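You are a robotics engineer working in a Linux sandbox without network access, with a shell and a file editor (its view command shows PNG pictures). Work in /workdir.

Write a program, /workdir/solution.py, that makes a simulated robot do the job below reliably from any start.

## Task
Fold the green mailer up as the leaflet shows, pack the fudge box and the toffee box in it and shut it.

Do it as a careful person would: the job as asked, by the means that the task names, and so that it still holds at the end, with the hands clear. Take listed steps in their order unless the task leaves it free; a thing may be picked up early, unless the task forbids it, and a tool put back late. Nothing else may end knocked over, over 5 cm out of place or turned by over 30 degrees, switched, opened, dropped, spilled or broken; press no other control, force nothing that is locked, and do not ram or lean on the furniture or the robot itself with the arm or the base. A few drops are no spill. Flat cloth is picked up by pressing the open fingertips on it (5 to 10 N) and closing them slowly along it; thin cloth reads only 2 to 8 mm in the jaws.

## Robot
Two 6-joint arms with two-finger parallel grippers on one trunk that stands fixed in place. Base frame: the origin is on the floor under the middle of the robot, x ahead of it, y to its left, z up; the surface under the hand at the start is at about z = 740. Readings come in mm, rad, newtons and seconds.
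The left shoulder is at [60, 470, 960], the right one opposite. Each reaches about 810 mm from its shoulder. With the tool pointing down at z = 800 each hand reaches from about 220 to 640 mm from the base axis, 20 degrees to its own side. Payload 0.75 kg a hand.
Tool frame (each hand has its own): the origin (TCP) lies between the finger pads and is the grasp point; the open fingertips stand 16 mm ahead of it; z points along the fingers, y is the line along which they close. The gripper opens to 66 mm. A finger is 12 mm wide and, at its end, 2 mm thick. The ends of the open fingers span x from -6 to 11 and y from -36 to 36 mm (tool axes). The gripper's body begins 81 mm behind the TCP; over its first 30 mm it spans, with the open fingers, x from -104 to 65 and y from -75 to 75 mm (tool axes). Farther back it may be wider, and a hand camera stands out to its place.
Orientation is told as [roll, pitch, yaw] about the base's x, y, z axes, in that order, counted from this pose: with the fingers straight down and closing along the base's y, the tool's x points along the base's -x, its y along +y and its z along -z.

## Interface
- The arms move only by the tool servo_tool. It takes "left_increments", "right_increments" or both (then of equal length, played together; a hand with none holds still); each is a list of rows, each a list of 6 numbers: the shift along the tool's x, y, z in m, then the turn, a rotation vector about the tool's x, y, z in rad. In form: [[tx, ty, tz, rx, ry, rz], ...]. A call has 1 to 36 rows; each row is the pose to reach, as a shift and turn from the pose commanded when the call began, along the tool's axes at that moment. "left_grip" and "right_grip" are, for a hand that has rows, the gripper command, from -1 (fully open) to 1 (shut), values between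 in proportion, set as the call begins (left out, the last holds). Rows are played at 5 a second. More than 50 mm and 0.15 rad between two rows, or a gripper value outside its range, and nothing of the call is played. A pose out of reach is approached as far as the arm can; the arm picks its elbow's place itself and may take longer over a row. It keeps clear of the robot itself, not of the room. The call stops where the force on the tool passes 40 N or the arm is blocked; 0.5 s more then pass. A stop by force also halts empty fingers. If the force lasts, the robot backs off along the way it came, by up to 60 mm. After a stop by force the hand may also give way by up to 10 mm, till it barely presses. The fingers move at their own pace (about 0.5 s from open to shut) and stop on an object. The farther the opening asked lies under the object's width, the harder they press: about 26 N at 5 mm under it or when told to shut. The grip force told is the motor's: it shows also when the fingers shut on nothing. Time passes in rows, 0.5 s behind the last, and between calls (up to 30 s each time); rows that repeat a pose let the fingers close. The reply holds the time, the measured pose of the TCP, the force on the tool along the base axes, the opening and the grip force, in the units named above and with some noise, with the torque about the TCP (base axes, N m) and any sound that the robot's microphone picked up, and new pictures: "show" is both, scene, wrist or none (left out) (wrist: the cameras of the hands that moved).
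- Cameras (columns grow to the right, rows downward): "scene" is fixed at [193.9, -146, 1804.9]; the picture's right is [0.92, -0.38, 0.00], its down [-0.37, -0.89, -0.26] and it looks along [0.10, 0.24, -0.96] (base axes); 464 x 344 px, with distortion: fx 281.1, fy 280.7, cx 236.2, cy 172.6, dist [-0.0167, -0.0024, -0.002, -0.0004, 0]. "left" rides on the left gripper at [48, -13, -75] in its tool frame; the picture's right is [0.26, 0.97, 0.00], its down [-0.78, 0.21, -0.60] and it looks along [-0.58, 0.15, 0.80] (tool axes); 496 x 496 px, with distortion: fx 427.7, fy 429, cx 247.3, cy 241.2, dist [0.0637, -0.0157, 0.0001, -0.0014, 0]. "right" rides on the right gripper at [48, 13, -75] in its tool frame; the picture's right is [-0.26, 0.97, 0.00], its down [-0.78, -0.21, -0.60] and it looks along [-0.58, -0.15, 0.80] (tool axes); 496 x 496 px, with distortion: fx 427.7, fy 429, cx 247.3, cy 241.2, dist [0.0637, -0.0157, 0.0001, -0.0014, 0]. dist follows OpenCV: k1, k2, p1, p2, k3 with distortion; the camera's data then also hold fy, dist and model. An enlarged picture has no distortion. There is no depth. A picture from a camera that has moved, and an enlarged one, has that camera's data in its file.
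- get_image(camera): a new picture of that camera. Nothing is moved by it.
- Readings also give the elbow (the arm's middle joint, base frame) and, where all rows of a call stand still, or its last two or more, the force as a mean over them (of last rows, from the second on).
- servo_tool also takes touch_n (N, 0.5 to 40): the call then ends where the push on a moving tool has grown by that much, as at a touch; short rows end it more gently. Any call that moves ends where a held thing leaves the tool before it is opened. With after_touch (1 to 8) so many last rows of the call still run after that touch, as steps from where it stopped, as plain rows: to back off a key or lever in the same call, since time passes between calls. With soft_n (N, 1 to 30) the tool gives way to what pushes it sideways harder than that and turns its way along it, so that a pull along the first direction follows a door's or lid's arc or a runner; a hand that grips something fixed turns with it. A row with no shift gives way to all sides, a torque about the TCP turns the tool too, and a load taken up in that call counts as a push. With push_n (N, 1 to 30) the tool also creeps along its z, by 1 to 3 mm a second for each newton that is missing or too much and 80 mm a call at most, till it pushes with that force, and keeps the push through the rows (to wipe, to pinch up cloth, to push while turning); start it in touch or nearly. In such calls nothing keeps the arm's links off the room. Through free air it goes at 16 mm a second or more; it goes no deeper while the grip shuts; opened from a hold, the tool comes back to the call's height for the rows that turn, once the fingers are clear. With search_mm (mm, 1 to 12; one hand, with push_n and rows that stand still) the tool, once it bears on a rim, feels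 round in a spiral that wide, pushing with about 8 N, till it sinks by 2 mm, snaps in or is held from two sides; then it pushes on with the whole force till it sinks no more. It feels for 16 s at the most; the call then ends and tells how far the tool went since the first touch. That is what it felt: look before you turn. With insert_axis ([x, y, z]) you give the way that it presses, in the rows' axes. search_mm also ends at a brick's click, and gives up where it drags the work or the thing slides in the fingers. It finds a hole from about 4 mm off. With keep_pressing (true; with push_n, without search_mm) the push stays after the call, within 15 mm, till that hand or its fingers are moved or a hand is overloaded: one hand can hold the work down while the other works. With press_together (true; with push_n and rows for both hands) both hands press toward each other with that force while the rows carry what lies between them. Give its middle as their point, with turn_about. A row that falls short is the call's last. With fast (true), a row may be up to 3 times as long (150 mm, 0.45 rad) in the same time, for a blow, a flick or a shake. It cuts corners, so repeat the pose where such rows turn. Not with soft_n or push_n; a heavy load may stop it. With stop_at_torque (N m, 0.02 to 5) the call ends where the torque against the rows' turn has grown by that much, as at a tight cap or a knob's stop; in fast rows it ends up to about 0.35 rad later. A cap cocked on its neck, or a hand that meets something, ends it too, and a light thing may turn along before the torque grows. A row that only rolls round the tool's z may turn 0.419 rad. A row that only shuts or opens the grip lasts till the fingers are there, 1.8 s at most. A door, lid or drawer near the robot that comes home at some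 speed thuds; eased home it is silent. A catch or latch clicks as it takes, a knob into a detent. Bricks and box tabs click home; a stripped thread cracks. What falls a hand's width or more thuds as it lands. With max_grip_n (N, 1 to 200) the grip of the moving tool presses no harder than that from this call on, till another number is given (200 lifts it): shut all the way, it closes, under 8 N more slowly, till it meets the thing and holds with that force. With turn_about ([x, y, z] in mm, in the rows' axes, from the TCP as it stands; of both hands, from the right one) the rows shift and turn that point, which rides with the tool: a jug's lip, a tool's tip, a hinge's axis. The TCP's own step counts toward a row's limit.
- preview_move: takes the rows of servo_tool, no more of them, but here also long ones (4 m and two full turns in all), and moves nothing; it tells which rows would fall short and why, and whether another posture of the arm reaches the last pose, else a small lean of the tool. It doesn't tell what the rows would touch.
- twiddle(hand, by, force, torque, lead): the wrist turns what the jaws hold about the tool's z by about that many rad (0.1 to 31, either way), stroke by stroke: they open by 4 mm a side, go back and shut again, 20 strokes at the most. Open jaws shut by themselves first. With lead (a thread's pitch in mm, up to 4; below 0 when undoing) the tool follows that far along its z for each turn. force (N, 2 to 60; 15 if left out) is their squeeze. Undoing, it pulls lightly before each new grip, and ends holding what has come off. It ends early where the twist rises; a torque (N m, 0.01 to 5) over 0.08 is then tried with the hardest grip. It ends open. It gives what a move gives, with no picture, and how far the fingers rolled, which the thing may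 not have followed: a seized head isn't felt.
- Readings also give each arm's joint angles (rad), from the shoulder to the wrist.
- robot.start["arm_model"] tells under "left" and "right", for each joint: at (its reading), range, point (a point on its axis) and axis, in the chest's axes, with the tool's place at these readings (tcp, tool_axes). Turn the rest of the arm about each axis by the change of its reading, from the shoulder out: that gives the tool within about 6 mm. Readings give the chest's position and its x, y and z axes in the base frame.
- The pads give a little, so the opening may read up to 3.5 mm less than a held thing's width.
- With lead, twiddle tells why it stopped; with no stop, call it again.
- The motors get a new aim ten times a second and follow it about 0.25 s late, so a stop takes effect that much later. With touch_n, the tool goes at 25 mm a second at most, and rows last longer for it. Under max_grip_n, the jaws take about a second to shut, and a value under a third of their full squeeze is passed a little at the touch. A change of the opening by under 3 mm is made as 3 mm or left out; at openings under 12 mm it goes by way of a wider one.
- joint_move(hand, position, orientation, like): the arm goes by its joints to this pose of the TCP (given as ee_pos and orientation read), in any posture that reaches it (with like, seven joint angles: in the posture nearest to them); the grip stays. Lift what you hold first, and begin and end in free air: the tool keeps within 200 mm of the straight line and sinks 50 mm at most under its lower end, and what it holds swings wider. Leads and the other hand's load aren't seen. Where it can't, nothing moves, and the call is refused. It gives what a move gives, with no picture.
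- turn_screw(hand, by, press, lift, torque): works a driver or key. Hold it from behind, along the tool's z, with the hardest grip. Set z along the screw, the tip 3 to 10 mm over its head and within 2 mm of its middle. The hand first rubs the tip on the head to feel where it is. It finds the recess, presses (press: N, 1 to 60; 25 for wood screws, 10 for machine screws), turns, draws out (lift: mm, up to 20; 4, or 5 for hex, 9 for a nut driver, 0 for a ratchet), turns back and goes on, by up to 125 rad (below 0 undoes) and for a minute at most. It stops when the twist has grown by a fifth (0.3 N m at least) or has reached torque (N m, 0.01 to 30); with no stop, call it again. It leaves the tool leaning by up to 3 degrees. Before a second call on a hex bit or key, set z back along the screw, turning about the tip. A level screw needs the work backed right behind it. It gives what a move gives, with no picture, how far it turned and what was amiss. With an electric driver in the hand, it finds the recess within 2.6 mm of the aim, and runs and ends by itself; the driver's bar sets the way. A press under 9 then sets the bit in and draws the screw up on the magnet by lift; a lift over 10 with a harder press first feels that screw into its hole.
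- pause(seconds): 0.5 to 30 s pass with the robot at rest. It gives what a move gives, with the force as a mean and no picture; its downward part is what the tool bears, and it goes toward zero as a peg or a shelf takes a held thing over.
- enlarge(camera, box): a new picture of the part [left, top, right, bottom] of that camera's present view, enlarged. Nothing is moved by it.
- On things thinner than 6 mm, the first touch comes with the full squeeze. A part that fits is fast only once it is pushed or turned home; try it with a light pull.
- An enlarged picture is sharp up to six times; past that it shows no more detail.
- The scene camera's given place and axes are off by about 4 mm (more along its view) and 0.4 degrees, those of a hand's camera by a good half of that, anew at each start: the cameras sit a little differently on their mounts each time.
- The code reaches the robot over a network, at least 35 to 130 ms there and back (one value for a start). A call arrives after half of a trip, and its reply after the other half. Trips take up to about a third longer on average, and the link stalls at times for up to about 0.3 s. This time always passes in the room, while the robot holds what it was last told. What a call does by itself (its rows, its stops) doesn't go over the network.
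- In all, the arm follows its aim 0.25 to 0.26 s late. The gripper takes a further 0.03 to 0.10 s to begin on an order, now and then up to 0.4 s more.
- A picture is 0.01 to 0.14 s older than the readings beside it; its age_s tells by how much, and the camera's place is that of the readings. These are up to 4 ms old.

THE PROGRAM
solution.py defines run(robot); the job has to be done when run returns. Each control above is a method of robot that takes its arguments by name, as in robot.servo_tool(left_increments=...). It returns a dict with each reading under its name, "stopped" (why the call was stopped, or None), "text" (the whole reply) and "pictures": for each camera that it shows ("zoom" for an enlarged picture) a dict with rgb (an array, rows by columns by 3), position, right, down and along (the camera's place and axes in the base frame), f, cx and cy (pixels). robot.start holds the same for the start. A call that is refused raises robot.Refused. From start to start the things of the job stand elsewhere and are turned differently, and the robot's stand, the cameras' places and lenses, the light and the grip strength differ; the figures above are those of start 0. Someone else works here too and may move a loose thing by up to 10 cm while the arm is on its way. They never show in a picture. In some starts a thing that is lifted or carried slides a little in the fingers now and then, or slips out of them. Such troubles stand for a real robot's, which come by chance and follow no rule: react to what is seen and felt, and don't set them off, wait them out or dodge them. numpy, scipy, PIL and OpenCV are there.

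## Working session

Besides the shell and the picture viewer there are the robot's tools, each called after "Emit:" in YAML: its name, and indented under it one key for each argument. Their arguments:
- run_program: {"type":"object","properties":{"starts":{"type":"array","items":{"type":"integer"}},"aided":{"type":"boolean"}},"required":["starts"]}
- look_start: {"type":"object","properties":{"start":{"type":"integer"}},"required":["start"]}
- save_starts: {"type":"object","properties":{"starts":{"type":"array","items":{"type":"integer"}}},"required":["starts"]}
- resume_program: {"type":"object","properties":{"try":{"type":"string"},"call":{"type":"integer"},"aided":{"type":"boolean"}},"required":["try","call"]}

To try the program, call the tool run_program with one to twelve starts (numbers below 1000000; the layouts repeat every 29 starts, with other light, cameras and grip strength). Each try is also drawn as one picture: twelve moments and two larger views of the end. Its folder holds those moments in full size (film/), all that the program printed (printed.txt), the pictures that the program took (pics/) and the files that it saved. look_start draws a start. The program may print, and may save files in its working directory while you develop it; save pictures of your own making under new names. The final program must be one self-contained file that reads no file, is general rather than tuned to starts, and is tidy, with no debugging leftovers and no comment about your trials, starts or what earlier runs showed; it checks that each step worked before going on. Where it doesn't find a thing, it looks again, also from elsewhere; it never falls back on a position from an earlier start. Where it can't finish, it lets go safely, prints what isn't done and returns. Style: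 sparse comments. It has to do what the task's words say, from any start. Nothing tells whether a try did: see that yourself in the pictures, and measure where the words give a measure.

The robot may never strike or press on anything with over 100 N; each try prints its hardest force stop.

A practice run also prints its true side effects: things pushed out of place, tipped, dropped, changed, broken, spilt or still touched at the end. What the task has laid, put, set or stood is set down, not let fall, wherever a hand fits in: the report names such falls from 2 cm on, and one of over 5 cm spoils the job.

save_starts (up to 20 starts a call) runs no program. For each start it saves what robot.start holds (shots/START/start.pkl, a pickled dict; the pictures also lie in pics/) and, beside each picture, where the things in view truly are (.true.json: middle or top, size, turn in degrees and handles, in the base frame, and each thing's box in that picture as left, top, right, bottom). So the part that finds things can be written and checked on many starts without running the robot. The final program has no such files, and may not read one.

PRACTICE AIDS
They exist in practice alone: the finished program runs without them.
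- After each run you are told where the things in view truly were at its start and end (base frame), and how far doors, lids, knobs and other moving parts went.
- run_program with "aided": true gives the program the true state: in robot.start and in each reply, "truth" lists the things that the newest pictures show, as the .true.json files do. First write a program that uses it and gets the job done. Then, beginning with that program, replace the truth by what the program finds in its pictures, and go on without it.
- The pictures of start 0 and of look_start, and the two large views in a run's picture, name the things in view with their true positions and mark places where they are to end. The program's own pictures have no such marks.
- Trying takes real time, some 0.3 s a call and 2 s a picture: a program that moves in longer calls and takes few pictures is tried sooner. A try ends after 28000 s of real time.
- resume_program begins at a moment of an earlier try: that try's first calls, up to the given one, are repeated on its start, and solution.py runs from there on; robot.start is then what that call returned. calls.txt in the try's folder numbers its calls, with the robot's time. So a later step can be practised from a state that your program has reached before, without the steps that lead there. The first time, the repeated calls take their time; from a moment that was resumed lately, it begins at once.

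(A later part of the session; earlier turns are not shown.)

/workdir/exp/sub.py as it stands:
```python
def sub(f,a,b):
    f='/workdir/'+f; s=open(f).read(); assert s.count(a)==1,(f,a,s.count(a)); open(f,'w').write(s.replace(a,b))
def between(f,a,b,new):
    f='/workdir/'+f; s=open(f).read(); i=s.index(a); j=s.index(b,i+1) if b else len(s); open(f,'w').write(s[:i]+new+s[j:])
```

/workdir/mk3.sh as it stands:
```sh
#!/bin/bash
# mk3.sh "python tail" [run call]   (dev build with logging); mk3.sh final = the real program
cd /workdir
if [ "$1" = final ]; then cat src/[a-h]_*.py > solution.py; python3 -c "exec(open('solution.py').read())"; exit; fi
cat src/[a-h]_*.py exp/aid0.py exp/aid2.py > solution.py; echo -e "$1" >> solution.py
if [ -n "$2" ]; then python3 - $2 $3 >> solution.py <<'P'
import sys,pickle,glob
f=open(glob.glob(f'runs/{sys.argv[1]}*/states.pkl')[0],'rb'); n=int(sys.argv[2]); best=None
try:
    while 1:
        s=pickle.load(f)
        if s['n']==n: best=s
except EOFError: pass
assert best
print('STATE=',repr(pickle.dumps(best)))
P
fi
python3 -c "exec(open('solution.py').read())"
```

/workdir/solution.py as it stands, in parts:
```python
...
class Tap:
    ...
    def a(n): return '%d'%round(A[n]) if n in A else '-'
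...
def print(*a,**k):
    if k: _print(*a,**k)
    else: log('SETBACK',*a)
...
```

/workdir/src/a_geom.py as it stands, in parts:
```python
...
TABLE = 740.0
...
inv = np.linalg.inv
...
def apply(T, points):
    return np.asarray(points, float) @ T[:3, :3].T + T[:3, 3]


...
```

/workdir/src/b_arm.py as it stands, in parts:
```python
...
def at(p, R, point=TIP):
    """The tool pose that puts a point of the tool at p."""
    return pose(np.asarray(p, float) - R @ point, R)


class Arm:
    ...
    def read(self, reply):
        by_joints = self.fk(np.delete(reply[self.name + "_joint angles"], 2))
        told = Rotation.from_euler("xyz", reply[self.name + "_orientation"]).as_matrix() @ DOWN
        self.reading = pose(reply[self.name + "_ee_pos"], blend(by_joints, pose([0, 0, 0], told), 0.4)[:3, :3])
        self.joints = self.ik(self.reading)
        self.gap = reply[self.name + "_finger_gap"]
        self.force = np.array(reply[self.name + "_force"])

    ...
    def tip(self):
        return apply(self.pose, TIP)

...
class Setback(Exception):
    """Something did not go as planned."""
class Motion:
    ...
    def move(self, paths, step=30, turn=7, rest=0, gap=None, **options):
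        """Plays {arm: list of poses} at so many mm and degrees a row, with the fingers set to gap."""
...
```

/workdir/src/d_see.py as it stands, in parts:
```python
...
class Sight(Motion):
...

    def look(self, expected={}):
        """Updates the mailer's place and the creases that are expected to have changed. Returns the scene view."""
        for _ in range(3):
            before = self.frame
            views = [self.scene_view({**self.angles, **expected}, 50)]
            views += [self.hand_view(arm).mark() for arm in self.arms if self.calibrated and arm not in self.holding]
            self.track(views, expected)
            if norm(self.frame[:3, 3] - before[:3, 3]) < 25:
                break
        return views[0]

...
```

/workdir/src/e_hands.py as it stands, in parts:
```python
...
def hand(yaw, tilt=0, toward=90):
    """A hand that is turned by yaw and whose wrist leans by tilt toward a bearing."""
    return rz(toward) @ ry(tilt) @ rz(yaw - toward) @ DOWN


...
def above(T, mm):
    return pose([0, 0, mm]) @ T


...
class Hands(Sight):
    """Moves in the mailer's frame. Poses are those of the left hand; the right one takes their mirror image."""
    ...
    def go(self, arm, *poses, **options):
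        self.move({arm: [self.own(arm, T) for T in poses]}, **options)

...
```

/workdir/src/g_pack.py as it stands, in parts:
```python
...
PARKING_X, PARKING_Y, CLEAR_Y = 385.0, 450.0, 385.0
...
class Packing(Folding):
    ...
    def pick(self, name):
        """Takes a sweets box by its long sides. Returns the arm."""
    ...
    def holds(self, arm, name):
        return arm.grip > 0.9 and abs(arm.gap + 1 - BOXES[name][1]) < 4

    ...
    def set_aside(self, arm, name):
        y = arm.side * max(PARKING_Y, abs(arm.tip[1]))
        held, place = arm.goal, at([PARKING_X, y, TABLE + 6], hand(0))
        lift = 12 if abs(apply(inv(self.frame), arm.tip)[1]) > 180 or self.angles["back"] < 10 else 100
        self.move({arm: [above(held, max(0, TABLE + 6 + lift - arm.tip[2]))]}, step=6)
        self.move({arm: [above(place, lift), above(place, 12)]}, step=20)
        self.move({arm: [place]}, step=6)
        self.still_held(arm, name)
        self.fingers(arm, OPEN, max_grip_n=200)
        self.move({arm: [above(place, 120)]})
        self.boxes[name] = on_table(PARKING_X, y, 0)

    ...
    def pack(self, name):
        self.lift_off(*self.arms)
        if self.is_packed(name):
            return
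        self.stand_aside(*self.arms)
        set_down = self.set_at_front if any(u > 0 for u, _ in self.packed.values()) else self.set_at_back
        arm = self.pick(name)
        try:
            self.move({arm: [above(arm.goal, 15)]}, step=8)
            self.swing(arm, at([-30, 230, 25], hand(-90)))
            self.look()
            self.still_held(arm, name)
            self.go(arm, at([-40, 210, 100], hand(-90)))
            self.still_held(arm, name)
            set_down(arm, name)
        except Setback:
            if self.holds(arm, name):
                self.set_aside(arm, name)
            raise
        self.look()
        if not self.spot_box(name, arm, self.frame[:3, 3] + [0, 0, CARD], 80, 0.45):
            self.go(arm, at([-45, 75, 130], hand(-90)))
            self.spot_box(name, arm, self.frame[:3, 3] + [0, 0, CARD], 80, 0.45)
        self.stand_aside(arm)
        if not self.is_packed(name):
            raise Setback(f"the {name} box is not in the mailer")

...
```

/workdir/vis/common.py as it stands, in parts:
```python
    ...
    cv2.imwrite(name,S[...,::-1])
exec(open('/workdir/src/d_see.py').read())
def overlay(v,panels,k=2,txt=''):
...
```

```bash
cd /workdir && export OMP_NUM_THREADS=1 OPENBLAS_NUM_THREADS=1 && cp -r src old/src_078; grep "MARK 1[012] " runs/075_start29/log.txt | cut -c1-60; cat > exp/t_inner.py <<'E'
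LAST=10
_le=Hands.lift_edge; NT=[0]
def le(self,arm,flap,*a,**k):
    NT[0]+=1; e=flap.easing
    if NT[0]==1: flap.easing=(80,90)
    _le(self,arm,flap,*a,**k); flap.easing=e
Hands.lift_edge=le
E
N=$(grep "MARK 10 " runs/075_start29/log.txt | sed -E 's/#([0-9]+).*/\1/'); echo $N; ./mk3.sh "$(cat exp/t_inner.py)" 075_start29 $N; sed -n '/MARK 10 /,/MARK 11 /p' runs/075_start29/log.txt | cut -c1-150; grep -l "SETBACK.*side" runs/07[012]_*/log.txt
```

```text
#293 MARK 10 the right side wall t 507 Fmax [19.0, 15.0]
#353 MARK 11 leaning the lid back t 619 Fmax [22.0, 23.0]
#369 MARK 12 the left side wall t 657 Fmax [12.0, 22.0]
293
#293 MARK 10 the right side wall t 507 Fmax [19.0, 15.0]
#301    (403,-1,-1.3) F88 B89 l5 t0 |e88,85 s0,0,- w6 |e-,- s-,0,0 w0
#314    (403,2,-1.1) F88 B88 l5 t- |e87,84 s0,0,- w- |e88,- s0,20,2 w0 !Rtop=13 !Rinner=10
#331    (402,1,-1.5) F88 B88 l5 t- |e87,84 s0,0,- w- |e88,- s27,50,3 w0
#339 >> stopped in row 3 (right hand): the held thing left the tool; the commanded pose is now the measured one
#346 >> heard: click, click
#353    (402,3,-1.0) F88 B88 l- t- |e87,84 s1,0,- w- |e90,90 s90,82,97 w0
#353 MARK 11 leaning the lid back t 619 Fmax [22.0, 23.0]
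runs/070_start1/log.txt
runs/070_start10/log.txt
runs/070_start15/log.txt
runs/070_start18/log.txt
runs/070_start2/log.txt
runs/071_start1/log.txt
runs/071_start10/log.txt
runs/071_start15/log.txt
runs/071_start18/log.txt
runs/071_start4/log.txt
runs/071_start8/log.txt
runs/072_start8/log.txt
```

Emit:
resume_program:
  try: "075_start29"
  call: 293
  aided: true

```text
start 29: the program ran to its end; ended at 621 s after 60 calls; force stops 0; side effects: xmas box is still touched; picture: runs/079_start29/film.png
truly, at the start (base frame, mm): green mailer middle [302.0, 195.0, 741.0], turned -84.0 degrees; fudge box middle [382.0, 494.0, 751.0], turned 18.0 degrees; green mailer inside top [306.0, 196.0, 743.0], turned -84.0 degrees; toffee box middle [359.0, -255.0, 750.0], turned -170.0 degrees; green mailer right wall top middle [320.0, 15.0, 741.0], turned to 0.0 degrees (shut 90.0, open 0.0); green mailer right outer wall middle [317.0, 53.0, 741.0], turned to 0.0 degrees (shut 90.0, open 0.0); green mailer right inner wall middle [324.0, -22.0, 741.0], turned to 0.0 degrees (shut 90.0, open 0.0); green mailer right front ear middle [217.0, 51.0, 741.0], turned to -0.0 degrees (shut 90.0, open 0.0); green mailer right back ear middle [415.0, 71.0, 741.0], turned to 0.0 degrees (shut 90.0, open 0.0); green mailer front wall middle [202.0, 185.0, 741.0], turned to 0.0 degrees (shut 90.0, open 0.0); green mailer back wall middle [403.0, 205.0, 741.0], turned to -0.0 degrees (shut 90.0, open 0.0); green mailer right lid wing middle [515.0, 93.0, 741.0], turned to 0.0 degrees (shut 90.0, open 0.0); green mailer left wall top middle [284.0, 375.0, 741.0], turned to 0.0 degrees (shut 90.0, open 0.0); green mailer left back ear middle [388.0, 340.0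, 741.0], turned to 0.0 degrees (shut 90.0, open 0.0); green mailer left inner wall middle [281.0, 412.0, 741.0], turned to 0.0 degrees (shut 90.0, open 0.0); green mailer left outer wall middle [288.0, 338.0, 741.0], turned to 0.0 degrees (shut 90.0, open 0.0)
truly, at the end (base frame, mm): green mailer middle [403.0, 3.0, 741.0], turned -91.0 degrees; fudge box middle [382.0, 494.0, 751.0], turned 18.0 degrees; green mailer inside top [407.0, 3.0, 743.0], turned -91.0 degrees; toffee box middle [383.0, -446.0, 750.0], turned 180.0 degrees; green mailer right wall top middle [401.0, -102.0, 811.0], turned to 83.5 degrees (shut 90.0, open 0.0); green mailer left front ear middle [368.0, 110.0, 776.0], turned to 87.3 degrees (shut 90.0, open 0.0); green mailer left back ear middle [443.0, 110.0, 776.0], turned to 84.4 degrees (shut 90.0, open 0.0); green mailer front wall middle [336.0, 4.0, 776.0], turned to 87.9 degrees (shut 90.0, open 0.0); green mailer back wall middle [471.0, 1.0, 776.0], turned to 88.0 degrees (shut 90.0, open 0.0); green mailer right lid wing middle [467.0, -122.0, 876.0], turned to 0.1 degrees (shut 90.0, open 0.0); green mailer left outer wall middle [406.0, 146.0, 742.0], turned to 0.0 degrees (shut 90.0, open 0.0); green mailer right outer wall middle [401.0, -106.0, 776.0], turned to 89.6 degrees (shut 90.0, open 0.0); green mailer right inner wall middle [401.0, -99.0, 777.0], turned to 95.9 degrees (shut 90.0, open 0.0); green mailer left wall top middle [407.0, 184.0, 742.0], turned to 0.4 degrees (shut 90.0, open 0.0); green mailer lid middle [469.0, 1.0, 875.0], turned to 4.8 degrees (shut 90.0, open 0.0); green mailer left lid wing middle [469.0, 124.0, 876.0], turned to 5.6 degrees (shut 90.0, open 0.0)
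truly, parts that move: green mailer right wall top turns from 90 (shut) to 0 (open) degrees: 0 at the start, -0.1 to 98.9 on the way, 83.5 at the end; green mailer right outer wall turns from 90 (shut) to 0 (open) degrees: 0 at the start, 0 to 90 on the way, 89.6 at the end; green mailer right inner wall turns from 90 (shut) to 0 (open) degrees: 0 at the start, 0 to 105 on the way, 95.9 at the end; green mailer right front ear turns from 90 (shut) to 0 (open) degrees: -0 at the start, -26.5 to 148 on the way, 89.6 at the end; green mailer right back ear turns from 90 (shut) to 0 (open) degrees: 0 at the start, -12.7 to 144.2 on the way, 89.6 at the end; green mailer front wall turns from 90 (shut) to 0 (open) degrees: 0 at the start, 0 to 146 on the way, 87.9 at the end; green mailer back wall turns from 90 (shut) to 0 (open) degrees: -0 at the start, -0 to 115.3 on the way, 88 at the end; green mailer right lid wing turns from 90 (shut) to 0 (open) degrees: 0 at the start, 0 to 0.1 on the way, 0.1 at the end
done
```

```bash
cd /workdir && cut -c1-150 runs/079_start29/log.txt | head -50
```

```text
#293 MARK 10 the right side wall t 507 Fmax [0, 0]
#301    (403,-1,-1.4) F88 B89 l5 t0 |e88,85 s0,0,- w6 |e-,- s-,0,0 w0
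#314    (403,2,-1.6) F88 B88 l5 t- |e87,84 s0,0,- w- |e88,- s0,0,14 w0
#331    (402,1,-1.3) F87 B87 l5 t- |e87,84 s0,0,- w- |e88,- s28,38,18 w0 !Rtop=48 !Rinner=8
#345 >> heard: click, click
#352    (403,3,-1.1) F88 B88 l5 t- |e87,84 s0,0,- w- |e90,90 s90,84,96 w0
#352 MARK end t 621 Fmax [19.0, 26.0]
```

```bash
cd /workdir && export OMP_NUM_THREADS=1 OPENBLAS_NUM_THREADS=1 && cat > exp/t_cut.py <<'E'
import sys
_go=Hands.go; CNT={}
CUT={(10,'curl_side'):7,(10,'lock_side'):3,(12,'side_wall'):2,(13,'tuck'):2,(14,'wing'):2,(16,'set_at_back'):1}
LAST=17
def go_(self,arm,*p,**k):
    key=(self.at,sys._getframe(1).f_code.co_name); CNT[key]=CNT.get(key,0)+1
    if key==(13,'tuck') and CNT[key]==2: p=p[:6]
    if key==(14,'wing') and CNT[key]==2: p=p[:9]
    _go(self,arm,*p,**k)
    if CUT.get(key)==CNT[key]: raise Setback(f'cut {key}')
Hands.go=go_
E
./mk3.sh "$(cat exp/t_cut.py)" 075_start29 293
```

```text
(no output)
```

Emit:
resume_program:
  try: "075_start29"
  call: 293
  aided: true

```text
start 29: the program ran to its end; ended at 1416 s after 491 calls; force stops 0; side effects: none; picture: runs/080_start29/film.png
truly, at the start (base frame, mm): green mailer middle [302.0, 195.0, 741.0], turned -84.0 degrees; fudge box middle [382.0, 494.0, 751.0], turned 18.0 degrees; green mailer inside top [306.0, 196.0, 743.0], turned -84.0 degrees; toffee box middle [359.0, -255.0, 750.0], turned -170.0 degrees; green mailer right wall top middle [320.0, 15.0, 741.0], turned to 0.0 degrees (shut 90.0, open 0.0); green mailer right outer wall middle [317.0, 53.0, 741.0], turned to 0.0 degrees (shut 90.0, open 0.0); green mailer right inner wall middle [324.0, -22.0, 741.0], turned to 0.0 degrees (shut 90.0, open 0.0); green mailer right front ear middle [217.0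, 51.0, 741.0], turned to -0.0 degrees (shut 90.0, open 0.0); green mailer right back ear middle [415.0, 71.0, 741.0], turned to 0.0 degrees (shut 90.0, open 0.0); green mailer front wall middle [202.0, 185.0, 741.0], turned to 0.0 degrees (shut 90.0, open 0.0); green mailer back wall middle [403.0, 205.0, 741.0], turned to -0.0 degrees (shut 90.0, open 0.0); green mailer right lid wing middle [515.0, 93.0, 741.0], turned to 0.0 degrees (shut 90.0, open 0.0); green mailer left wall top middle [284.0, 375.0, 741.0], turned to 0.0 degrees (shut 90.0, open 0.0); green mailer left back ear middle [388.0, 340.0, 741.0], turned to 0.0 degrees (shut 90.0, open 0.0); green mailer left inner wall middle [281.0, 412.0, 741.0], turned to 0.0 degrees (shut 90.0, open 0.0); green mailer left outer wall middle [288.0, 338.0, 741.0], turned to 0.0 degrees (shut 90.0, open 0.0)
truly, at the end (base frame, mm): green mailer middle [388.0, 6.0, 741.0], turned -88.0 degrees; fudge box middle [426.0, 25.0, 754.0], turned -88.0 degrees; green mailer inside top [392.0, 6.0, 743.0], turned -88.0 degrees; toffee box middle [368.0, -10.0, 753.0], turned -88.0 degrees; green mailer left wall top middle [384.0, 111.0, 811.0], turned to 84.1 degrees (shut 90.0, open 0.0); green mailer left lid wing middle [452.0, 111.0, 881.0], turned to 76.0 degrees (shut 90.0, open 0.0); green mailer right wall top middle [391.0, -99.0, 811.0], turned to 82.2 degrees (shut 90.0, open 0.0); green mailer left outer wall middle [384.0, 115.0, 776.0], turned to 89.6 degrees (shut 90.0, open 0.0); green mailer left front ear middle [347.0, 110.0, 775.0], turned to 89.6 degrees (shut 90.0, open 0.0); green mailer left inner wall middle [385.0, 107.0, 777.0], turned to 95.2 degrees (shut 90.0, open 0.0); green mailer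 right lid wing middle [457.0, -87.0, 881.0], turned to 93.3 degrees (shut 90.0, open 0.0); green mailer left back ear middle [421.0, 112.0, 775.0], turned to 89.6 degrees (shut 90.0, open 0.0); green mailer right front ear middle [354.0, -100.0, 775.0], turned to 89.6 degrees (shut 90.0, open 0.0); green mailer right outer wall middle [391.0, -102.0, 776.0], turned to 89.6 degrees (shut 90.0, open 0.0); green mailer right inner wall middle [391.0, -95.0, 777.0], turned to 97.1 degrees (shut 90.0, open 0.0); green mailer right back ear middle [428.0, -98.0, 775.0], turned to 89.6 degrees (shut 90.0, open 0.0)
truly, parts that move: green mailer right wall top turns from 90 (shut) to 0 (open) degrees: 0 at the start, 0 to 101 on the way, 82.2 at the end; green mailer right outer wall turns from 90 (shut) to 0 (open) degrees: 0 at the start, 0 to 90.2 on the way, 89.6 at the end; green mailer right inner wall turns from 90 (shut) to 0 (open) degrees: 0 at the start, 0 to 99.7 on the way, 97.1 at the end; green mailer right front ear turns from 90 (shut) to 0 (open) degrees: -0 at the start, -0 to 89.8 on the way, 89.6 at the end; green mailer right back ear turns from 90 (shut) to 0 (open) degrees: 0 at the start, 0 to 89.8 on the way, 89.6 at the end; green mailer front wall turns from 90 (shut) to 0 (open) degrees: 0 at the start, 0 to 89.6 on the way, 88.9 at the end; green mailer back wall turns from 90 (shut) to 0 (open) degrees: -0 at the start, -0 to 91.1 on the way, 89.2 at the end; green mailer right lid wing turns from 90 (shut) to 0 (open) degrees: 0 at the start, 0 to 157.9 on the way, 93.3 at the end
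done
```

```bash
cd /workdir && grep -v " AT " runs/080_start29/log.txt | sed -E 's/\|e[-0-9,]+ /|/g' | cut -c1-130 | head -90
```

```text
#293 MARK 10 the right side wall t 507 Fmax [0, 0]
#301    (403,-1,-1.3) F88 B89 l5 t0 |s0,0,- w6 |s-,0,0 w0
#316    (403,4,-1.3) F88 B88 l5 t- |s0,0,- w- |s0,20,2 w0 !Rtop=13 !Rinner=10
#323 SETBACK Setback in the right side wall: cut (10, 'curl_side')
#326    (401,2,-1.9) F87 B88 l- t- |s0,0,- w- |s34,45,7 w0
#341    (401,2,-1.9) F- B- l- t- |s0,0,0 w6 |s12,20,2 w0
#347    (401,2,-1.8) F87 B88 l5 t0 |s0,0,- w6 |s-,20,2 w0
#368    (400,2,-2.1) F87 B87 l5 t- |s0,0,- w- |s28,50,3 w0
#376 SETBACK Setback in the right side wall: cut (10, 'lock_side')
#379    (400,3,-2.1) F87 B86 l- t- |s0,0,- w- |s90,99,41 w0
#394    (400,3,-2.1) F- B- l- t- |s0,0,0 w6 |s50,58,18 w0 !Rtop=22 !Rinner=53
#400    (400,3,-2.2) F87 B86 l5 t0 |s0,0,- w6 |s-,58,18 w0
#416 >> heard: click, click
#423    (399,4,-2.1) F88 B88 l5 t- |s0,0,- w6 |s90,82,97 w0
#423 MARK 11 leaning the lid back t 744 Fmax [21.0, 22.0]
#431    (399,4,-2.2) F88 B88 l5 t0 |s-,0,0 w6 |s90,82,97 w0
#439    (399,4,-2.1) F88 B87 l-24 t- |s0,0,- w6 |s90,82,97 w0
#439 MARK 12 the left side wall t 782 Fmax [12.0, 20.0]
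#451    (400,-0,-3.4) F88 B88 l-24 t- |s0,15,-1 w5 |s90,82,97 w- !Ltop=8 !Linner=7
#468    (398,2,-2.9) F88 B88 l-23 t- |s28,49,1 w5 |s90,82,97 w-
#472 SETBACK Setback in the left side wall: cut (12, 'side_wall')
#475    (398,2,-2.9) F88 B88 l-23 t- |s89,88,5 w5 |s90,82,97 w-
#490    (398,1,-3.2) F88 B- l-23 t- |s45,58,2 w5 |s90,82,97 w0
#496    (398,1,-3.2) F88 B88 l-23 t- |s-,58,2 w- |s90,82,97 w0
#513 >> heard: click, click
#520    (398,0,-3.7) F89 B89 l-23 t0 |s90,84,95 w5 |s90,82,97 w0
#520 MARK 13 the tuck flap t 944 Fmax [21.0, 22.0]
#528    (398,0,-3.7) F89 B89 l-23 t0 |s90,84,95 w5 |s90,82,97 w0
#533    (400,0,-3.8) F89 B89 l-23 t0 |s90,84,95 w5 |s90,82,97 w0
#537    (383,4,1.8) F89 B89 l-23 t0 |s90,84,95 w5 |s90,82,97 w0
#543    (383,4,1.6) F89 B89 l-23 t0 |s90,84,95 w5 |s90,82,97 w0
#549    (383,4,1.7) F89 B89 l-23 t- |s-,84,95 w5 |s90,82,97 w0
#557 SETBACK Setback in the tuck flap: cut (13, 'tuck')
#560    (383,4,1.8) F89 B89 l-23 t64 |s90,84,95 w5 |s90,82,97 w-
#575    (382,3,1.9) F89 B- l-17 t30 |s90,84,95 w5 |s90,82,97 w0
#581    (382,3,1.8) F89 B90 l-17 t- |s-,84,95 w5 |s90,82,97 w0
#595    (383,1,0.6) F89 B89 l-17 t77 |s90,84,95 w5 |s90,82,97 w-
#595 MARK 14 the left wing t 1087 Fmax [16.0, 22.0]
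#601    (383,1,0.7) F89 B89 l-17 t77 |s-,84,95 w5 |s90,82,97 w0
#607 SETBACK Setback in the left wing: cut (14, 'wing')
#610    (383,0,0.7) F90 B91 l-11 t77 |s90,84,95 w71 |s90,82,97 w0
#625    (383,-1,1.2) F90 B91 l-20 t64 |s90,84,95 w36 |s90,82,97 w0 !tuck=78
#630    (383,-1,1.0) F90 B91 l-20 t64 |s-,84,95 w- |s90,82,97 w0
#643    (383,-1,1.3) F90 B90 l-21 t- |s90,84,95 w94 |s90,82,97 w0
#643 MARK 15 the right wing t 1184 Fmax [14.0, 21.0]
#652    (383,-1,1.0) F90 B90 l-21 t64 |s90,84,95 w94 |s90,82,97 w-
#666    (383,-1,1.0) F90 B90 l-20 t- |s90,84,95 w94 |s90,82,97 w94
#666 MARK 16 packing the fudge box t 1246 Fmax [18.0, 14.0]
#672    fudge l 110 0.98 [381.9, 494.6] 18 true [382.0, 494.0, 751.0] 18.0 0 [7.9, 494.9]
#676    fudge l 8 0.69 [382.9, 494.9] 18 true [382.0, 494.0, 751.0] 18.0 0 [7.9, 494.9]
#683    (383,-1,1.0) F90 B90 l-20 t- |s90,84,95 w94 |s90,82,97 w94
#690 SETBACK Setback in packing the fudge box: cut (16, 'set_at_back')
#693    (424,210,1.6) F90 B90 l-22 t63 |s90,84,95 w76 |s-,82,97 w93
#713    (424,210,1.6) F90 B90 l-22 t63 |s90,84,95 w76 |s-,82,97 w93 !Lwing=93
#718    (424,210,1.6) F90 B90 l-22 t63 |s90,84,95 w76 |s-,82,97 w-
#723    (427,210,1.1) F90 B90 l-22 t- |s90,84,95 w76 |s90,82,97 w-
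#727    (383,7,2.1) F90 B90 l-22 t- |s90,84,95 w76 |s90,82,97 w93
#733    (383,7,2.1) F- B- l-21 t63 |s90,84,95 w76 |s90,82,97 w93
#736    fudge l 110 0.98 [386.0, 447.0] 0 true [386.0, 446.0, 751.0] 0.0 0 [19.2, 438.6]
#740    fudge l 8 0.68 [387.0, 446.0] 0 true [386.0, 446.0, 751.0] 0.0 0 [19.2, 438.6]
#747    (383,7,2.1) F90 B90 l- t- |s90,84,95 w76 |s90,82,97 w93
#756    (387,7,2.2) F90 B90 l-20 t63 |s90,84,95 w76 |s-,82,- w93 q0.3
#757    fudge l 80 0.64 [423.2, 24.0] 91 true [422.0, 25.0, 754.0] -89.0 0 [35.4, 16.9]
#758 MARK 17 packing the toffee box t 1380 Fmax [16.0, 9.0]
#761    toffee r 110 0.98 [386.0, -444.0] 0 true [383.0, -446.0, 750.0] 180.0 0 [-21.8, -452.2]
#765    toffee r 8 0.73 [386.0, -444.0] 0 true [383.0, -446.0, 750.0] 180.0 0 [-21.8, -452.2]
#772    (387,7,2.1) F90 B90 l- t- |s90,84,95 w76 |s90,82,97 w93
#781    (388,6,1.7) F89 B89 l-20 t63 |s-,84,95 w- |s90,82,97 w93
#782    toffee r 80 0.68 [369.8, -9.1] 92 true [368.0, -10.0, 753.0] -88.0 0 [-20.2, -15.5]
#783 MARK end t 1416 Fmax [3.0, 18.0]
```

```bash
cd /workdir && export OMP_NUM_THREADS=1 OPENBLAS_NUM_THREADS=1 && cat > /tmp/ed7.py <<'E'
exec(open('/workdir/exp/sub.py').read())
G='src/g_pack.py'; D='src/d_see.py'
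between(G,'        held, place = arm.goal, at([PARKING_X','        self.move({arm: [place]}, step=6)','''        place = at([PARKING_X, y, TABLE + 6], hand(0))
        self.move({arm: [above(arm.goal, max(0, TABLE + 18 - arm.tip[2]))]}, step=6)
        self.move({arm: [above(place, 12)]}, step=20)
''')
sub(G,'''        arm = self.pick(name)
        try:''','''        arm, beside = self.pick(name), at([-40, 210, 100], hand(-90))
        try:''')
sub(G,'self.go(arm, at([-40, 210, 100], hand(-90)))','self.go(arm, beside)')
sub(G,'''            if self.holds(arm, name):
                self.set_aside(arm, name)
''','''            if self.holds(arm, name):
                if abs(apply(inv(self.frame), arm.tip)[1]) < 180:
                    self.go(arm, at([-24, 20, 95], hand(-90)), beside, step=15)
                self.set_aside(arm, name)
''')
sub(D,'''    def look(self, expected={}):
        """Updates the mailer's place and the creases that are expected to have changed. Returns the scene view."""
''','''    def look(self, expected=None):
        """Updates the mailer's place and the creases that are expected to have changed. Returns the scene view."""
        expected = expected or {}
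''')
E
python3 /tmp/ed7.py; python3 exp/dry.py 3 1 1 | cut -c1-160; sed -i 's/^CUT=.*/CUT={(16,"set_at_back"):1,(17,"set_at_front"):1}/; s/^LAST=17/LAST=18/' exp/t_cut.py; ./mk3.sh "$(cat exp/t_cut.py)" 075_start29 501
```

```text
== 1 clearing the table 0 0
32.599999999999994 20
```

Emit:
resume_program:
  try: "075_start29"
  call: 501
  aided: true

```text
start 29: the program ran to its end; ended at 1193 s after 169 calls; force stops 0; side effects: none; picture: runs/081_start29/film.png
truly, at the start (base frame, mm): green mailer middle [302.0, 195.0, 741.0], turned -84.0 degrees; fudge box middle [382.0, 494.0, 751.0], turned 18.0 degrees; green mailer inside top [306.0, 196.0, 743.0], turned -84.0 degrees; toffee box middle [359.0, -255.0, 750.0], turned -170.0 degrees; green mailer right wall top middle [320.0, 15.0, 741.0], turned to 0.0 degrees (shut 90.0, open 0.0); green mailer right outer wall middle [317.0, 53.0, 741.0], turned to 0.0 degrees (shut 90.0, open 0.0); green mailer right inner wall middle [324.0, -22.0, 741.0], turned to 0.0 degrees (shut 90.0, open 0.0); green mailer right front ear middle [217.0, 51.0, 741.0], turned to -0.0 degrees (shut 90.0, open 0.0); green mailer right back ear middle [415.0, 71.0, 741.0], turned to 0.0 degrees (shut 90.0, open 0.0); green mailer front wall middle [202.0, 185.0, 741.0], turned to 0.0 degrees (shut 90.0, open 0.0); green mailer back wall middle [403.0, 205.0, 741.0], turned to -0.0 degrees (shut 90.0, open 0.0); green mailer right lid wing middle [515.0, 93.0, 741.0], turned to 0.0 degrees (shut 90.0, open 0.0); green mailer left wall top middle [284.0, 375.0, 741.0], turned to 0.0 degrees (shut 90.0, open 0.0); green mailer left back ear middle [388.0, 340.0, 741.0], turned to 0.0 degrees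 (shut 90.0, open 0.0); green mailer left inner wall middle [281.0, 412.0, 741.0], turned to 0.0 degrees (shut 90.0, open 0.0); green mailer left outer wall middle [288.0, 338.0, 741.0], turned to 0.0 degrees (shut 90.0, open 0.0)
truly, at the end (base frame, mm): green mailer middle [382.0, 5.0, 741.0], turned -89.0 degrees; green mailer left wall top middle [380.0, 110.0, 811.0], turned to 82.8 degrees (shut 90.0, open 0.0); green mailer right wall top middle [383.0, -100.0, 811.0], turned to 90.2 degrees (shut 90.0, open 0.0); green mailer left outer wall middle [380.0, 114.0, 776.0], turned to 89.6 degrees (shut 90.0, open 0.0); green mailer left inner wall middle [380.0, 106.0, 777.0], turned to 96.5 degrees (shut 90.0, open 0.0); green mailer left lid wing middle [380.0, 100.0, 782.0], turned to 93.7 degrees (shut 90.0, open 0.0); green mailer right outer wall middle [383.0, -103.0, 776.0], turned to 89.6 degrees (shut 90.0, open 0.0); green mailer right front ear middle [346.0, -101.0, 775.0], turned to 89.6 degrees (shut 90.0, open 0.0); green mailer right inner wall middle [383.0, -96.0, 776.0], turned to 89.2 degrees (shut 90.0, open 0.0); green mailer right lid wing middle [383.0, -91.0, 782.0], turned to 92.7 degrees (shut 90.0, open 0.0); green mailer lid middle [382.0, 5.0, 808.0], turned to 90.9 degrees (shut 90.0, open 0.0); green mailer tuck flap middle [318.0, 4.0, 775.0], turned to 88.7 degrees (shut 90.0, open 0.0); green mailer front wall middle [315.0, 4.0, 776.0], turned to 89.2 degrees (shut 90.0, open 0.0); green mailer back wall middle [447.0, 6.0, 776.0], turned to 91.1 degrees (shut 90.0, open 0.0)
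truly, parts that move: green mailer right wall top turns from 90 (shut) to 0 (open) degrees: 0 at the start, 0 to 102 on the way, 90.2 at the end; green mailer right outer wall turns from 90 (shut) to 0 (open) degrees: 0 at the start, 0 to 90.3 on the way, 89.6 at the end; green mailer right inner wall turns from 90 (shut) to 0 (open) degrees: 0 at the start, 0 to 109.1 on the way, 89.2 at the end; green mailer right front ear turns from 90 (shut) to 0 (open) degrees: -0 at the start, -0 to 90 on the way, 89.6 at the end; green mailer right back ear turns from 90 (shut) to 0 (open) degrees: 0 at the start, 0 to 90 on the way, 89.6 at the end; green mailer front wall turns from 90 (shut) to 0 (open) degrees: 0 at the start, 0 to 89.5 on the way, 89.2 at the end; green mailer back wall turns from 90 (shut) to 0 (open) degrees: -0 at the start, -0 to 91.1 on the way, 91.1 at the end; green mailer right lid wing turns from 90 (shut) to 0 (open) degrees: 0 at the start, 0 to 156.3 on the way, 92.7 at the end
done
```

```bash
cd /workdir && grep -v " AT " runs/081_start29/log.txt | sed -E 's/\|e[-0-9,]+ /|/g' | cut -c1-130 | head -50
```

```text
#501 MARK 16 packing the fudge box t 922 Fmax [0, 0]
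#507    fudge l 110 0.99 [382.9, 495.0] 18 true [382.0, 494.0, 751.0] 18.0 0 [15.7, 488.8]
#511    fudge l 8 0.71 [382.9, 495.0] 18 true [382.0, 494.0, 751.0] 18.0 0 [15.7, 488.8]
#518    (380,5,1.6) F90 B90 l-21 t- |s90,83,97 w94 |s90,83,97 w93
#526 SETBACK Setback in packing the fudge box: cut (16, 'set_at_back')
#529    (380,5,1.6) F90 B90 l-21 t76 |s90,83,- w94 |s90,83,97 w93
#543    (380,5,1.6) F- B- l-21 t76 |s90,83,97 w94 |s90,83,97 w93
#546    fudge l 110 0.99 [388.0, 445.0] 0 true [388.0, 445.0, 751.0] 0.0 0 [20.1, 439.3]
#550    fudge l 8 0.71 [388.0, 445.0] 0 true [388.0, 445.0, 751.0] 0.0 0 [20.1, 439.3]
#557    (380,5,1.6) F90 B90 l- t- |s90,83,97 w94 |s90,83,97 w93
#566    (380,5,1.7) F90 B90 l-21 t76 |s90,83,97 w94 |s-,83,- w93
#567    fudge l 80 0.68 [413.1, 15.6] 93 true [411.0, 17.0, 754.0] -87.0 0 [31.0, 11.1]
#568 MARK 17 packing the toffee box t 1027 Fmax [15.0, 10.0]
#571    toffee r 110 0.96 [386.0, -444.0] 0 true [383.0, -446.0, 750.0] 180.0 0 [-11.1, -450.8]
#575    toffee r 8 0.73 [386.0, -444.0] 0 true [383.0, -446.0, 750.0] 180.0 0 [-11.1, -450.8]
#582    (380,5,1.8) F90 B90 l-21 t- |s90,83,97 w94 |s90,83,97 w93
#590 SETBACK Setback in packing the toffee box: cut (17, 'set_at_front')
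#593    (380,5,1.8) F90 B90 l-21 t76 |s90,83,97 w94 |s90,83,- w93
#607    (380,5,1.9) F- B- l-21 t76 |s90,83,97 w94 |s90,83,97 w93
#610    toffee r 110 0.93 [386.0, -446.0] 0 true [383.0, -448.0, 750.0] -180.0 0 [-12.0, -452.8]
#614    toffee r 8 0.70 [387.0, -446.0] 1 true [383.0, -448.0, 750.0] -180.0 0 [-12.0, -452.8]
#621    (380,5,1.8) F90 B90 l- t- |s90,83,97 w94 |s90,83,97 w93
#630    (382,5,1.3) F89 B90 l-21 t76 |s-,83,- w94 |s90,83,97 w93
#631    toffee r 80 0.71 [362.7, -9.6] 92 true [362.0, -10.0, 753.0] -89.0 0 [-20.0, -14.9]
#632 MARK 18 shutting the lid t 1118 Fmax [8.0, 18.0]
#636    (382,5,1.3) F89 B90 l-21 t76 |s-,83,- w94 |s90,83,97 w93
#647    (381,5,1.4) F89 B91 l33 t77 |s-,83,97 w94 |s90,88,91 w93
#669    (382,5,0.8) F89 B- l91 t89 |s90,83,96 w94 |s90,90,89 w93 !lid=95 !Rinner=100
#669 MARK end t 1193 Fmax [13.0, 16.0]
```

```bash
cd /workdir && export OMP_NUM_THREADS=1 OPENBLAS_NUM_THREADS=1 && rm -rf old/src_081 && cp -r src old/src_081 && ./mk3.sh final && wc -l solution.py && awk 'length>120{print FNR": "length}' solution.py; grep -nE "open\(|pickle|truth|TAP|STATE|print\(|#" solution.py; python3 - <<'E'
import ast,re,collections,builtins
src=open('/workdir/solution.py').read(); t=ast.parse(src)
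cnt=collections.Counter(re.findall(r'[A-Za-z_]\w*',src))
for n in ast.walk(t):
    if isinstance(n,(ast.FunctionDef,ast.ClassDef)) and cnt[n.name]<2: print('unused def',n.name)
    if isinstance(n,ast.Name) and isinstance(n.ctx,ast.Store) and cnt[n.id]<2: print('unused name',n.id,n.lineno)
    if isinstance(n,ast.FunctionDef):
        loads={x.id for x in ast.walk(n) if isinstance(x,ast.Name) and isinstance(x.ctx,ast.Load)}
        for x in ast.walk(n):
            if isinstance(x,ast.Name) and isinstance(x.ctx,ast.Store) and x.id not in loads and x.id!='_': print('unused local',n.name,x.id)
defined={x.id for x in ast.walk(t) if isinstance(x,ast.Name) and isinstance(x.ctx,ast.Store)}|{x.arg for x in ast.walk(t) if isinstance(x,ast.arg)}|{x.name for x in ast.walk(t) if isinstance(x,(ast.FunctionDef,ast.ClassDef,ast.ExceptHandler))}|{(a.asname or a.name) for x in ast.walk(t) if isinstance(x,(ast.Import,ast.ImportFrom)) for a in x.names}|set(dir(builtins))
print('undefined',{x.id for x in ast.walk(t) if isinstance(x,ast.Name)}-defined)
E
python3 exp/dry.py 3 99 18; sed -n '/    def set_aside/,/    def set_at_back/p' solution.py; tail -26 solution.py
```

```text
1610 solution.py
1226:        # Pushing along the outer wall makes its top crease give, rather than the inner one beside it.
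1598:                print(f"Setback in {name}: {trouble}")
1608:            print("Not done:", ", ".join(name for name, *_ in steps[i:]))
1610:    print("The mailer is folded, packed and shut.")
undefined set()
915.9999999999995 376
    def set_aside(self, arm, name):
        y = arm.side * max(PARKING_Y, abs(arm.tip[1]))
        place = at([PARKING_X, y, TABLE + 6], hand(0))
        self.move({arm: [above(arm.goal, max(0, TABLE + 18 - arm.tip[2]))]}, step=6)
        self.move({arm: [above(place, 12)]}, step=20)
        self.move({arm: [place]}, step=6)
        self.still_held(arm, name)
        self.fingers(arm, OPEN, max_grip_n=200)
        self.move({arm: [above(place, 120)]})
        self.boxes[name] = on_table(PARKING_X, y, 0)

    def clear_table(self):
        """Sets the sweets boxes aside if they lie where the mailer is to be folded."""
        for name, (length, width, _) in BOXES.items():
            box = self.find_box(name)
            if abs(box[1, 3]) - np.abs(box[1, :2]) @ [length / 2, width / 2] < CLEAR_Y:
                self.set_aside(self.pick(name), name)

    def pack(self, name):
        self.lift_off(*self.arms)
        if self.is_packed(name):
            return
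        self.stand_aside(*self.arms)
        set_down = self.set_at_front if any(u > 0 for u, _ in self.packed.values()) else self.set_at_back
        arm, beside = self.pick(name), at([-40, 210, 100], hand(-90))
        try:
            self.move({arm: [above(arm.goal, 15)]}, step=8)
            self.swing(arm, at([-30, 230, 25], hand(-90)))
            self.look()
            self.still_held(arm, name)
            self.go(arm, beside)
            self.still_held(arm, name)
            set_down(arm, name)
        except Setback:
            if self.holds(arm, name):
                if abs(apply(inv(self.frame), arm.tip)[1]) < 180:
                    self.go(arm, at([-24, 20, 95], hand(-90)), beside, step=15)
                self.set_aside(arm, name)
            raise
        self.look()
        if not self.spot_box(name, arm, self.frame[:3, 3] + [0, 0, CARD], 80, 0.45):
            self.go(arm, at([-45, 75, 130], hand(-90)))
            self.spot_box(name, arm, self.frame[:3, 3] + [0, 0, CARD], 80, 0.45)
        self.stand_aside(arm)
        if not self.is_packed(name):
            raise Setback(f"the {name} box is not in the mailer")

    def set_at_back(self, arm, name):
            ("packing the toffee box", lambda: self.pack("toffee"), creases(lid=-20)),
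            ("shutting the lid", self.shut, creases(lid=40, tuck=80)),
        ]

    def attempt(self, name, step, guess):
        for again in range(4):
            try:
                if again:
                    self.look(guess)
                self.keep_in_place()
                step()
                return True
            except (Setback, self.robot.Refused, ValueError, cv2.error) as trouble:
                print(f"Setback in {name}: {trouble}")
                self.let_go()
        return False


def run(robot):
    job = Job(robot)
    steps = job.steps()
    for i, step in enumerate(steps):
        if not job.attempt(*step):
            print("Not done:", ", ".join(name for name, *_ in steps[i:]))
            return
    print("The mailer is folded, packed and shut.")
```

Emit:
run_program:
  starts: [125,126,127,128,129,130,131,133,134,135,136,137]

```text
start 125: the program ran to its end; ended at 1192 s after 631 calls; force stops 0; side effects: none; picture: runs/082_start125/film.png
truly, at the start (base frame, mm): green mailer middle [329.0, -77.0, 741.0], turned -130.0 degrees; fudge box middle [374.0, 345.0, 751.0], turned -173.0 degrees; green mailer inside top [332.0, -79.0, 743.0], turned -130.0 degrees; toffee box middle [322.0, -391.0, 750.0], turned 53.0 degrees; green mailer lid middle [484.0, -205.0, 741.0], turned to 0.0 degrees (shut 90.0, open 0.0); green mailer right lid wing middle [406.0, -300.0, 741.0], turned to 0.0 degrees (shut 90.0, open 0.0); green mailer left front ear middle [339.0, 91.0, 741.0], turned to -0.0 degrees (shut 90.0, open 0.0); green mailer back wall middle [407.0, -141.0, 741.0], turned to -0.0 degrees (shut 90.0, open 0.0); green mailer right back ear middle [320.0, -244.0, 741.0], turned to 0.0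 degrees (shut 90.0, open 0.0); green mailer tuck flap middle [558.0, -266.0, 741.0], turned to -0.0 degrees (shut 90.0, open 0.0); green mailer left outer wall middle [421.0, 33.0, 741.0], turned to 0.0 degrees (shut 90.0, open 0.0); green mailer left wall top middle [445.0, 63.0, 741.0], turned to 0.0 degrees (shut 90.0, open 0.0); green mailer left inner wall middle [469.0, 91.0, 741.0], turned to 0.0 degrees (shut 90.0, open 0.0); green mailer front wall middle [252.0, -12.0, 741.0], turned to 0.0 degrees (shut 90.0, open 0.0); green mailer left lid wing middle [563.0, -110.0, 741.0], turned to 0.0 degrees (shut 90.0, open 0.0); green mailer right outer wall middle [238.0, -187.0, 741.0], turned to 0.0 degrees (shut 90.0, open 0.0)
truly, at the end (base frame, mm): green mailer middle [395.0, 8.0, 741.0], turned -89.0 degrees; green mailer left wall top middle [394.0, 113.0, 811.0], turned to 81.7 degrees (shut 90.0, open 0.0); green mailer right wall top middle [397.0, -98.0, 810.0], turned to 93.4 degrees (shut 90.0, open 0.0); green mailer left outer wall middle [394.0, 116.0, 776.0], turned to 89.7 degrees (shut 90.0, open 0.0); green mailer left front ear middle [357.0, 112.0, 775.0], turned to 89.6 degrees (shut 90.0, open 0.0); green mailer left inner wall middle [394.0, 109.0, 777.0], turned to 97.6 degrees (shut 90.0, open 0.0); green mailer left lid wing middle [394.0, 103.0, 782.0], turned to 92.6 degrees (shut 90.0, open 0.0); green mailer right front ear middle [360.0, -98.0, 775.0], turned to 89.6 degrees (shut 90.0, open 0.0); green mailer right outer wall middle [397.0, -101.0, 776.0], turned to 89.6 degrees (shut 90.0, open 0.0); green mailer right inner wall middle [397.0, -94.0, 776.0], turned to 86.0 degrees (shut 90.0, open 0.0); green mailer right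 lid wing middle [397.0, -88.0, 782.0], turned to 93.6 degrees (shut 90.0, open 0.0); green mailer lid middle [396.0, 8.0, 808.0], turned to 90.9 degrees (shut 90.0, open 0.0); green mailer front wall middle [328.0, 6.0, 776.0], turned to 89.2 degrees (shut 90.0, open 0.0); green mailer tuck flap middle [331.0, 6.0, 775.0], turned to 88.7 degrees (shut 90.0, open 0.0); green mailer back wall middle [461.0, 9.0, 776.0], turned to 91.1 degrees (shut 90.0, open 0.0)
truly, parts that move: green mailer lid turns from 90 (shut) to 0 (open) degrees: 0 at the start, -51 to 90.9 on the way, 90.9 at the end; green mailer right lid wing turns from 90 (shut) to 0 (open) degrees: 0 at the start, 0 to 161.8 on the way, 93.6 at the end; green mailer left front ear turns from 90 (shut) to 0 (open) degrees: -0 at the start, -17.8 to 147.2 on the way, 89.6 at the end; green mailer back wall turns from 90 (shut) to 0 (open) degrees: -0 at the start, -0 to 113.7 on the way, 91.1 at the end; green mailer right back ear turns from 90 (shut) to 0 (open) degrees: 0 at the start, -13.1 to 146.9 on the way, 89.6 at the end; green mailer tuck flap turns from 90 (shut) to 0 (open) degrees: -0 at the start, -0 to 131.5 on the way, 88.7 at the end; green mailer left outer wall turns from 90 (shut) to 0 (open) degrees: 0 at the start, 0 to 90 on the way, 89.7 at the end; green mailer left wall top turns from 90 (shut) to 0 (open) degrees: 0 at the start, 0 to 100.2 on the way, 81.7 at the end
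The mailer is folded, packed and shut.

start 126: the program ran to its end; ended at 1149 s after 589 calls; force stops 0; side effects: none; picture: runs/082_start126/film.png
truly, at the start (base frame, mm): green mailer middle [295.0, -59.0, 741.0], turned -71.0 degrees; fudge box middle [364.0, 382.0, 751.0], turned -110.0 degrees; green mailer inside top [298.0, -57.0, 743.0], turned -71.0 degrees; toffee box middle [330.0, -391.0, 750.0], turned 97.0 degrees; green mailer right outer wall middle [341.0, -194.0, 741.0], turned to 0.0 degrees (shut 90.0, open 0.0); green mailer right wall top middle [354.0, -230.0, 741.0], turned to 0.0 degrees (shut 90.0, open 0.0); green mailer right inner wall middle [366.0, -265.0, 741.0], turned to 0.0 degrees (shut 90.0, open 0.0); green mailer right back ear middle [433.0, -154.0, 741.0], turned to 0.0 degrees (shut 90.0, open 0.0); green mailer right front ear middle [244.0, -219.0, 741.0], turned to -0.0 degrees (shut 90.0, open 0.0); green mailer left outer wall middle [248.0, 77.0, 741.0], turned to 0.0 degrees (shut 90.0, open 0.0); green mailer left wall top middle [236.0, 112.0, 741.0], turned to 0.0 degrees (shut 90.0, open 0.0); green mailer left back ear middle [345.0, 101.0, 741.0], turned to 0.0 degrees (shut 90.0, open 0.0); green mailer left inner wall middle [223.0, 148.0, 741.0], turned to 0.0 degrees (shut 90.0, open 0.0); green mailer back wall middle [390.0, -26.0, 741.0], turned to -0.0 degrees (shut 90.0, open 0.0); green mailer right lid wing middle [525.0, -109.0, 741.0], turned to 0.0 degrees (shut 90.0, open 0.0); green mailer left front ear middle [156.0, 36.0, 741.0], turned to -0.0 degrees (shut 90.0, open 0.0)
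truly, at the end (base frame, mm): green mailer middle [386.0, 7.0, 741.0], turned -90.0 degrees; green mailer left wall top middle [385.0, 113.0, 811.0], turned to 85.8 degrees (shut 90.0, open 0.0); green mailer right wall top middle [386.0, -98.0, 811.0], turned to 87.6 degrees (shut 90.0, open 0.0); green mailer left outer wall middle [385.0, 116.0, 776.0], turned to 89.6 degrees (shut 90.0, open 0.0); green mailer left front ear middle [348.0, 112.0, 775.0], turned to 89.6 degrees (shut 90.0, open 0.0); green mailer left inner wall middle [385.0, 109.0, 777.0], turned to 93.6 degrees (shut 90.0, open 0.0); green mailer left lid wing middle [385.0, 103.0, 782.0], turned to 94.0 degrees (shut 90.0, open 0.0); green mailer right outer wall middle [386.0, -101.0, 776.0], turned to 89.6 degrees (shut 90.0, open 0.0); green mailer right inner wall middle [386.0, -94.0, 777.0], turned to 91.8 degrees (shut 90.0, open 0.0); green mailer right lid wing middle [386.0, -88.0, 782.0], turned to 93.6 degrees (shut 90.0, open 0.0); green mailer lid middle [386.0, 7.0, 808.0], turned to 90.9 degrees (shut 90.0, open 0.0); green mailer front wall middle [319.0, 7.0, 776.0], turned to 89.2 degrees (shut 90.0, open 0.0); green mailer tuck flap middle [322.0, 7.0, 775.0], turned to 88.7 degrees (shut 90.0, open 0.0); green mailer back wall middle [452.0, 8.0, 776.0], turned to 91.1 degrees (shut 90.0, open 0.0)
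truly, parts that move: green mailer right outer wall turns from 90 (shut) to 0 (open) degrees: 0 at the start, 0 to 90.3 on the way, 89.6 at the end; green mailer right wall top turns from 90 (shut) to 0 (open) degrees: 0 at the start, 0 to 101 on the way, 87.6 at the end; green mailer right inner wall turns from 90 (shut) to 0 (open) degrees: 0 at the start, 0 to 108.8 on the way, 91.8 at the end; green mailer right back ear turns from 90 (shut) to 0 (open) degrees: 0 at the start, -12.2 to 146.2 on the way, 89.6 at the end; green mailer right front ear turns from 90 (shut) to 0 (open) degrees: -0 at the start, -21.6 to 147.4 on the way, 89.6 at the end; green mailer left outer wall turns from 90 (shut) to 0 (open) degrees: 0 at the start, 0 to 90.4 on the way, 89.6 at the end; green mailer left wall top turns from 90 (shut) to 0 (open) degrees: 0 at the start, 0 to 100.6 on the way, 85.8 at the end; green mailer left back ear turns from 90 (shut) to 0 (open) degrees: 0 at the start, -26.8 to 143.3 on the way, 89.6 at the end
The mailer is folded, packed and shut.

start 127: the program ran to its end; ended at 1104 s after 567 calls; force stops 0; side effects: none; picture: runs/082_start127/film.png
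truly, at the start (base frame, mm): green mailer middle [289.0, 27.0, 741.0], turned -94.0 degrees; fudge box middle [297.0, 384.0, 751.0], turned -43.0 degrees; green mailer inside top [293.0, 27.0, 743.0], turned -94.0 degrees; toffee box middle [280.0, -298.0, 750.0], turned 24.0 degrees; green mailer right back ear middle [378.0, -115.0, 741.0], turned to 0.0 degrees (shut 90.0, open 0.0); green mailer right outer wall middle [278.0, -116.0, 741.0], turned to 0.0 degrees (shut 90.0, open 0.0); green mailer right wall top middle [275.0, -153.0, 741.0], turned to 0.0 degrees (shut 90.0, open 0.0); green mailer back wall middle [390.0, 20.0, 741.0], turned to -0.0 degrees (shut 90.0, open 0.0); green mailer right inner wall middle [272.0, -191.0, 741.0], turned to 0.0 degrees (shut 90.0, open 0.0); green mailer right lid wing middle [481.0, -111.0, 741.0], turned to 0.0 degrees (shut 90.0, open 0.0); green mailer right front ear middle [179.0, -100.0, 741.0], turned to -0.0 degrees (shut 90.0, open 0.0); green mailer lid middle [489.0, 12.0, 741.0], turned to 0.0 degrees (shut 90.0, open 0.0); green mailer left outer wall middle [299.0, 170.0, 741.0], turned to 0.0 degrees (shut 90.0, open 0.0); green mailer front wall middle [188.0, 34.0, 741.0], turned to 0.0 degrees (shut 90.0, open 0.0); green mailer left wall top middle [302.0, 207.0, 741.0], turned to 0.0 degrees (shut 90.0, open 0.0); green mailer left back ear middle [398.0, 154.0, 741.0], turned to 0.0 degrees (shut 90.0, open 0.0)
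truly, at the end (base frame, mm): green mailer middle [385.0, 1.0, 742.0], turned -89.0 degrees; green mailer left wall top middle [383.0, 107.0, 811.0], turned to 85.4 degrees (shut 90.0, open 0.0); green mailer right wall top middle [387.0, -104.0, 810.0], turned to 94.9 degrees (shut 90.0, open 0.0); green mailer left outer wall middle [383.0, 110.0, 776.0], turned to 89.6 degrees (shut 90.0, open 0.0); green mailer right outer wall middle [387.0, -107.0, 776.0], turned to 89.7 degrees (shut 90.0, open 0.0); green mailer left inner wall middle [383.0, 103.0, 777.0], turned to 94.0 degrees (shut 90.0, open 0.0); green mailer left lid wing middle [383.0, 97.0, 782.0], turned to 93.7 degrees (shut 90.0, open 0.0); green mailer right inner wall middle [387.0, -100.0, 776.0], turned to 85.5 degrees (shut 90.0, open 0.0); green mailer right lid wing middle [387.0, -94.0, 782.0], turned to 94.4 degrees (shut 90.0, open 0.0); green mailer lid middle [385.0, 1.0, 808.0], turned to 90.9 degrees (shut 90.0, open 0.0); green mailer tuck flap middle [321.0, 0.0, 775.0], turned to 88.7 degrees (shut 90.0, open 0.0); green mailer front wall middle [318.0, 0.0, 776.0], turned to 89.2 degrees (shut 90.0, open 0.0); green mailer back wall middle [451.0, 3.0, 776.0], turned to 91.1 degrees (shut 90.0, open 0.0)
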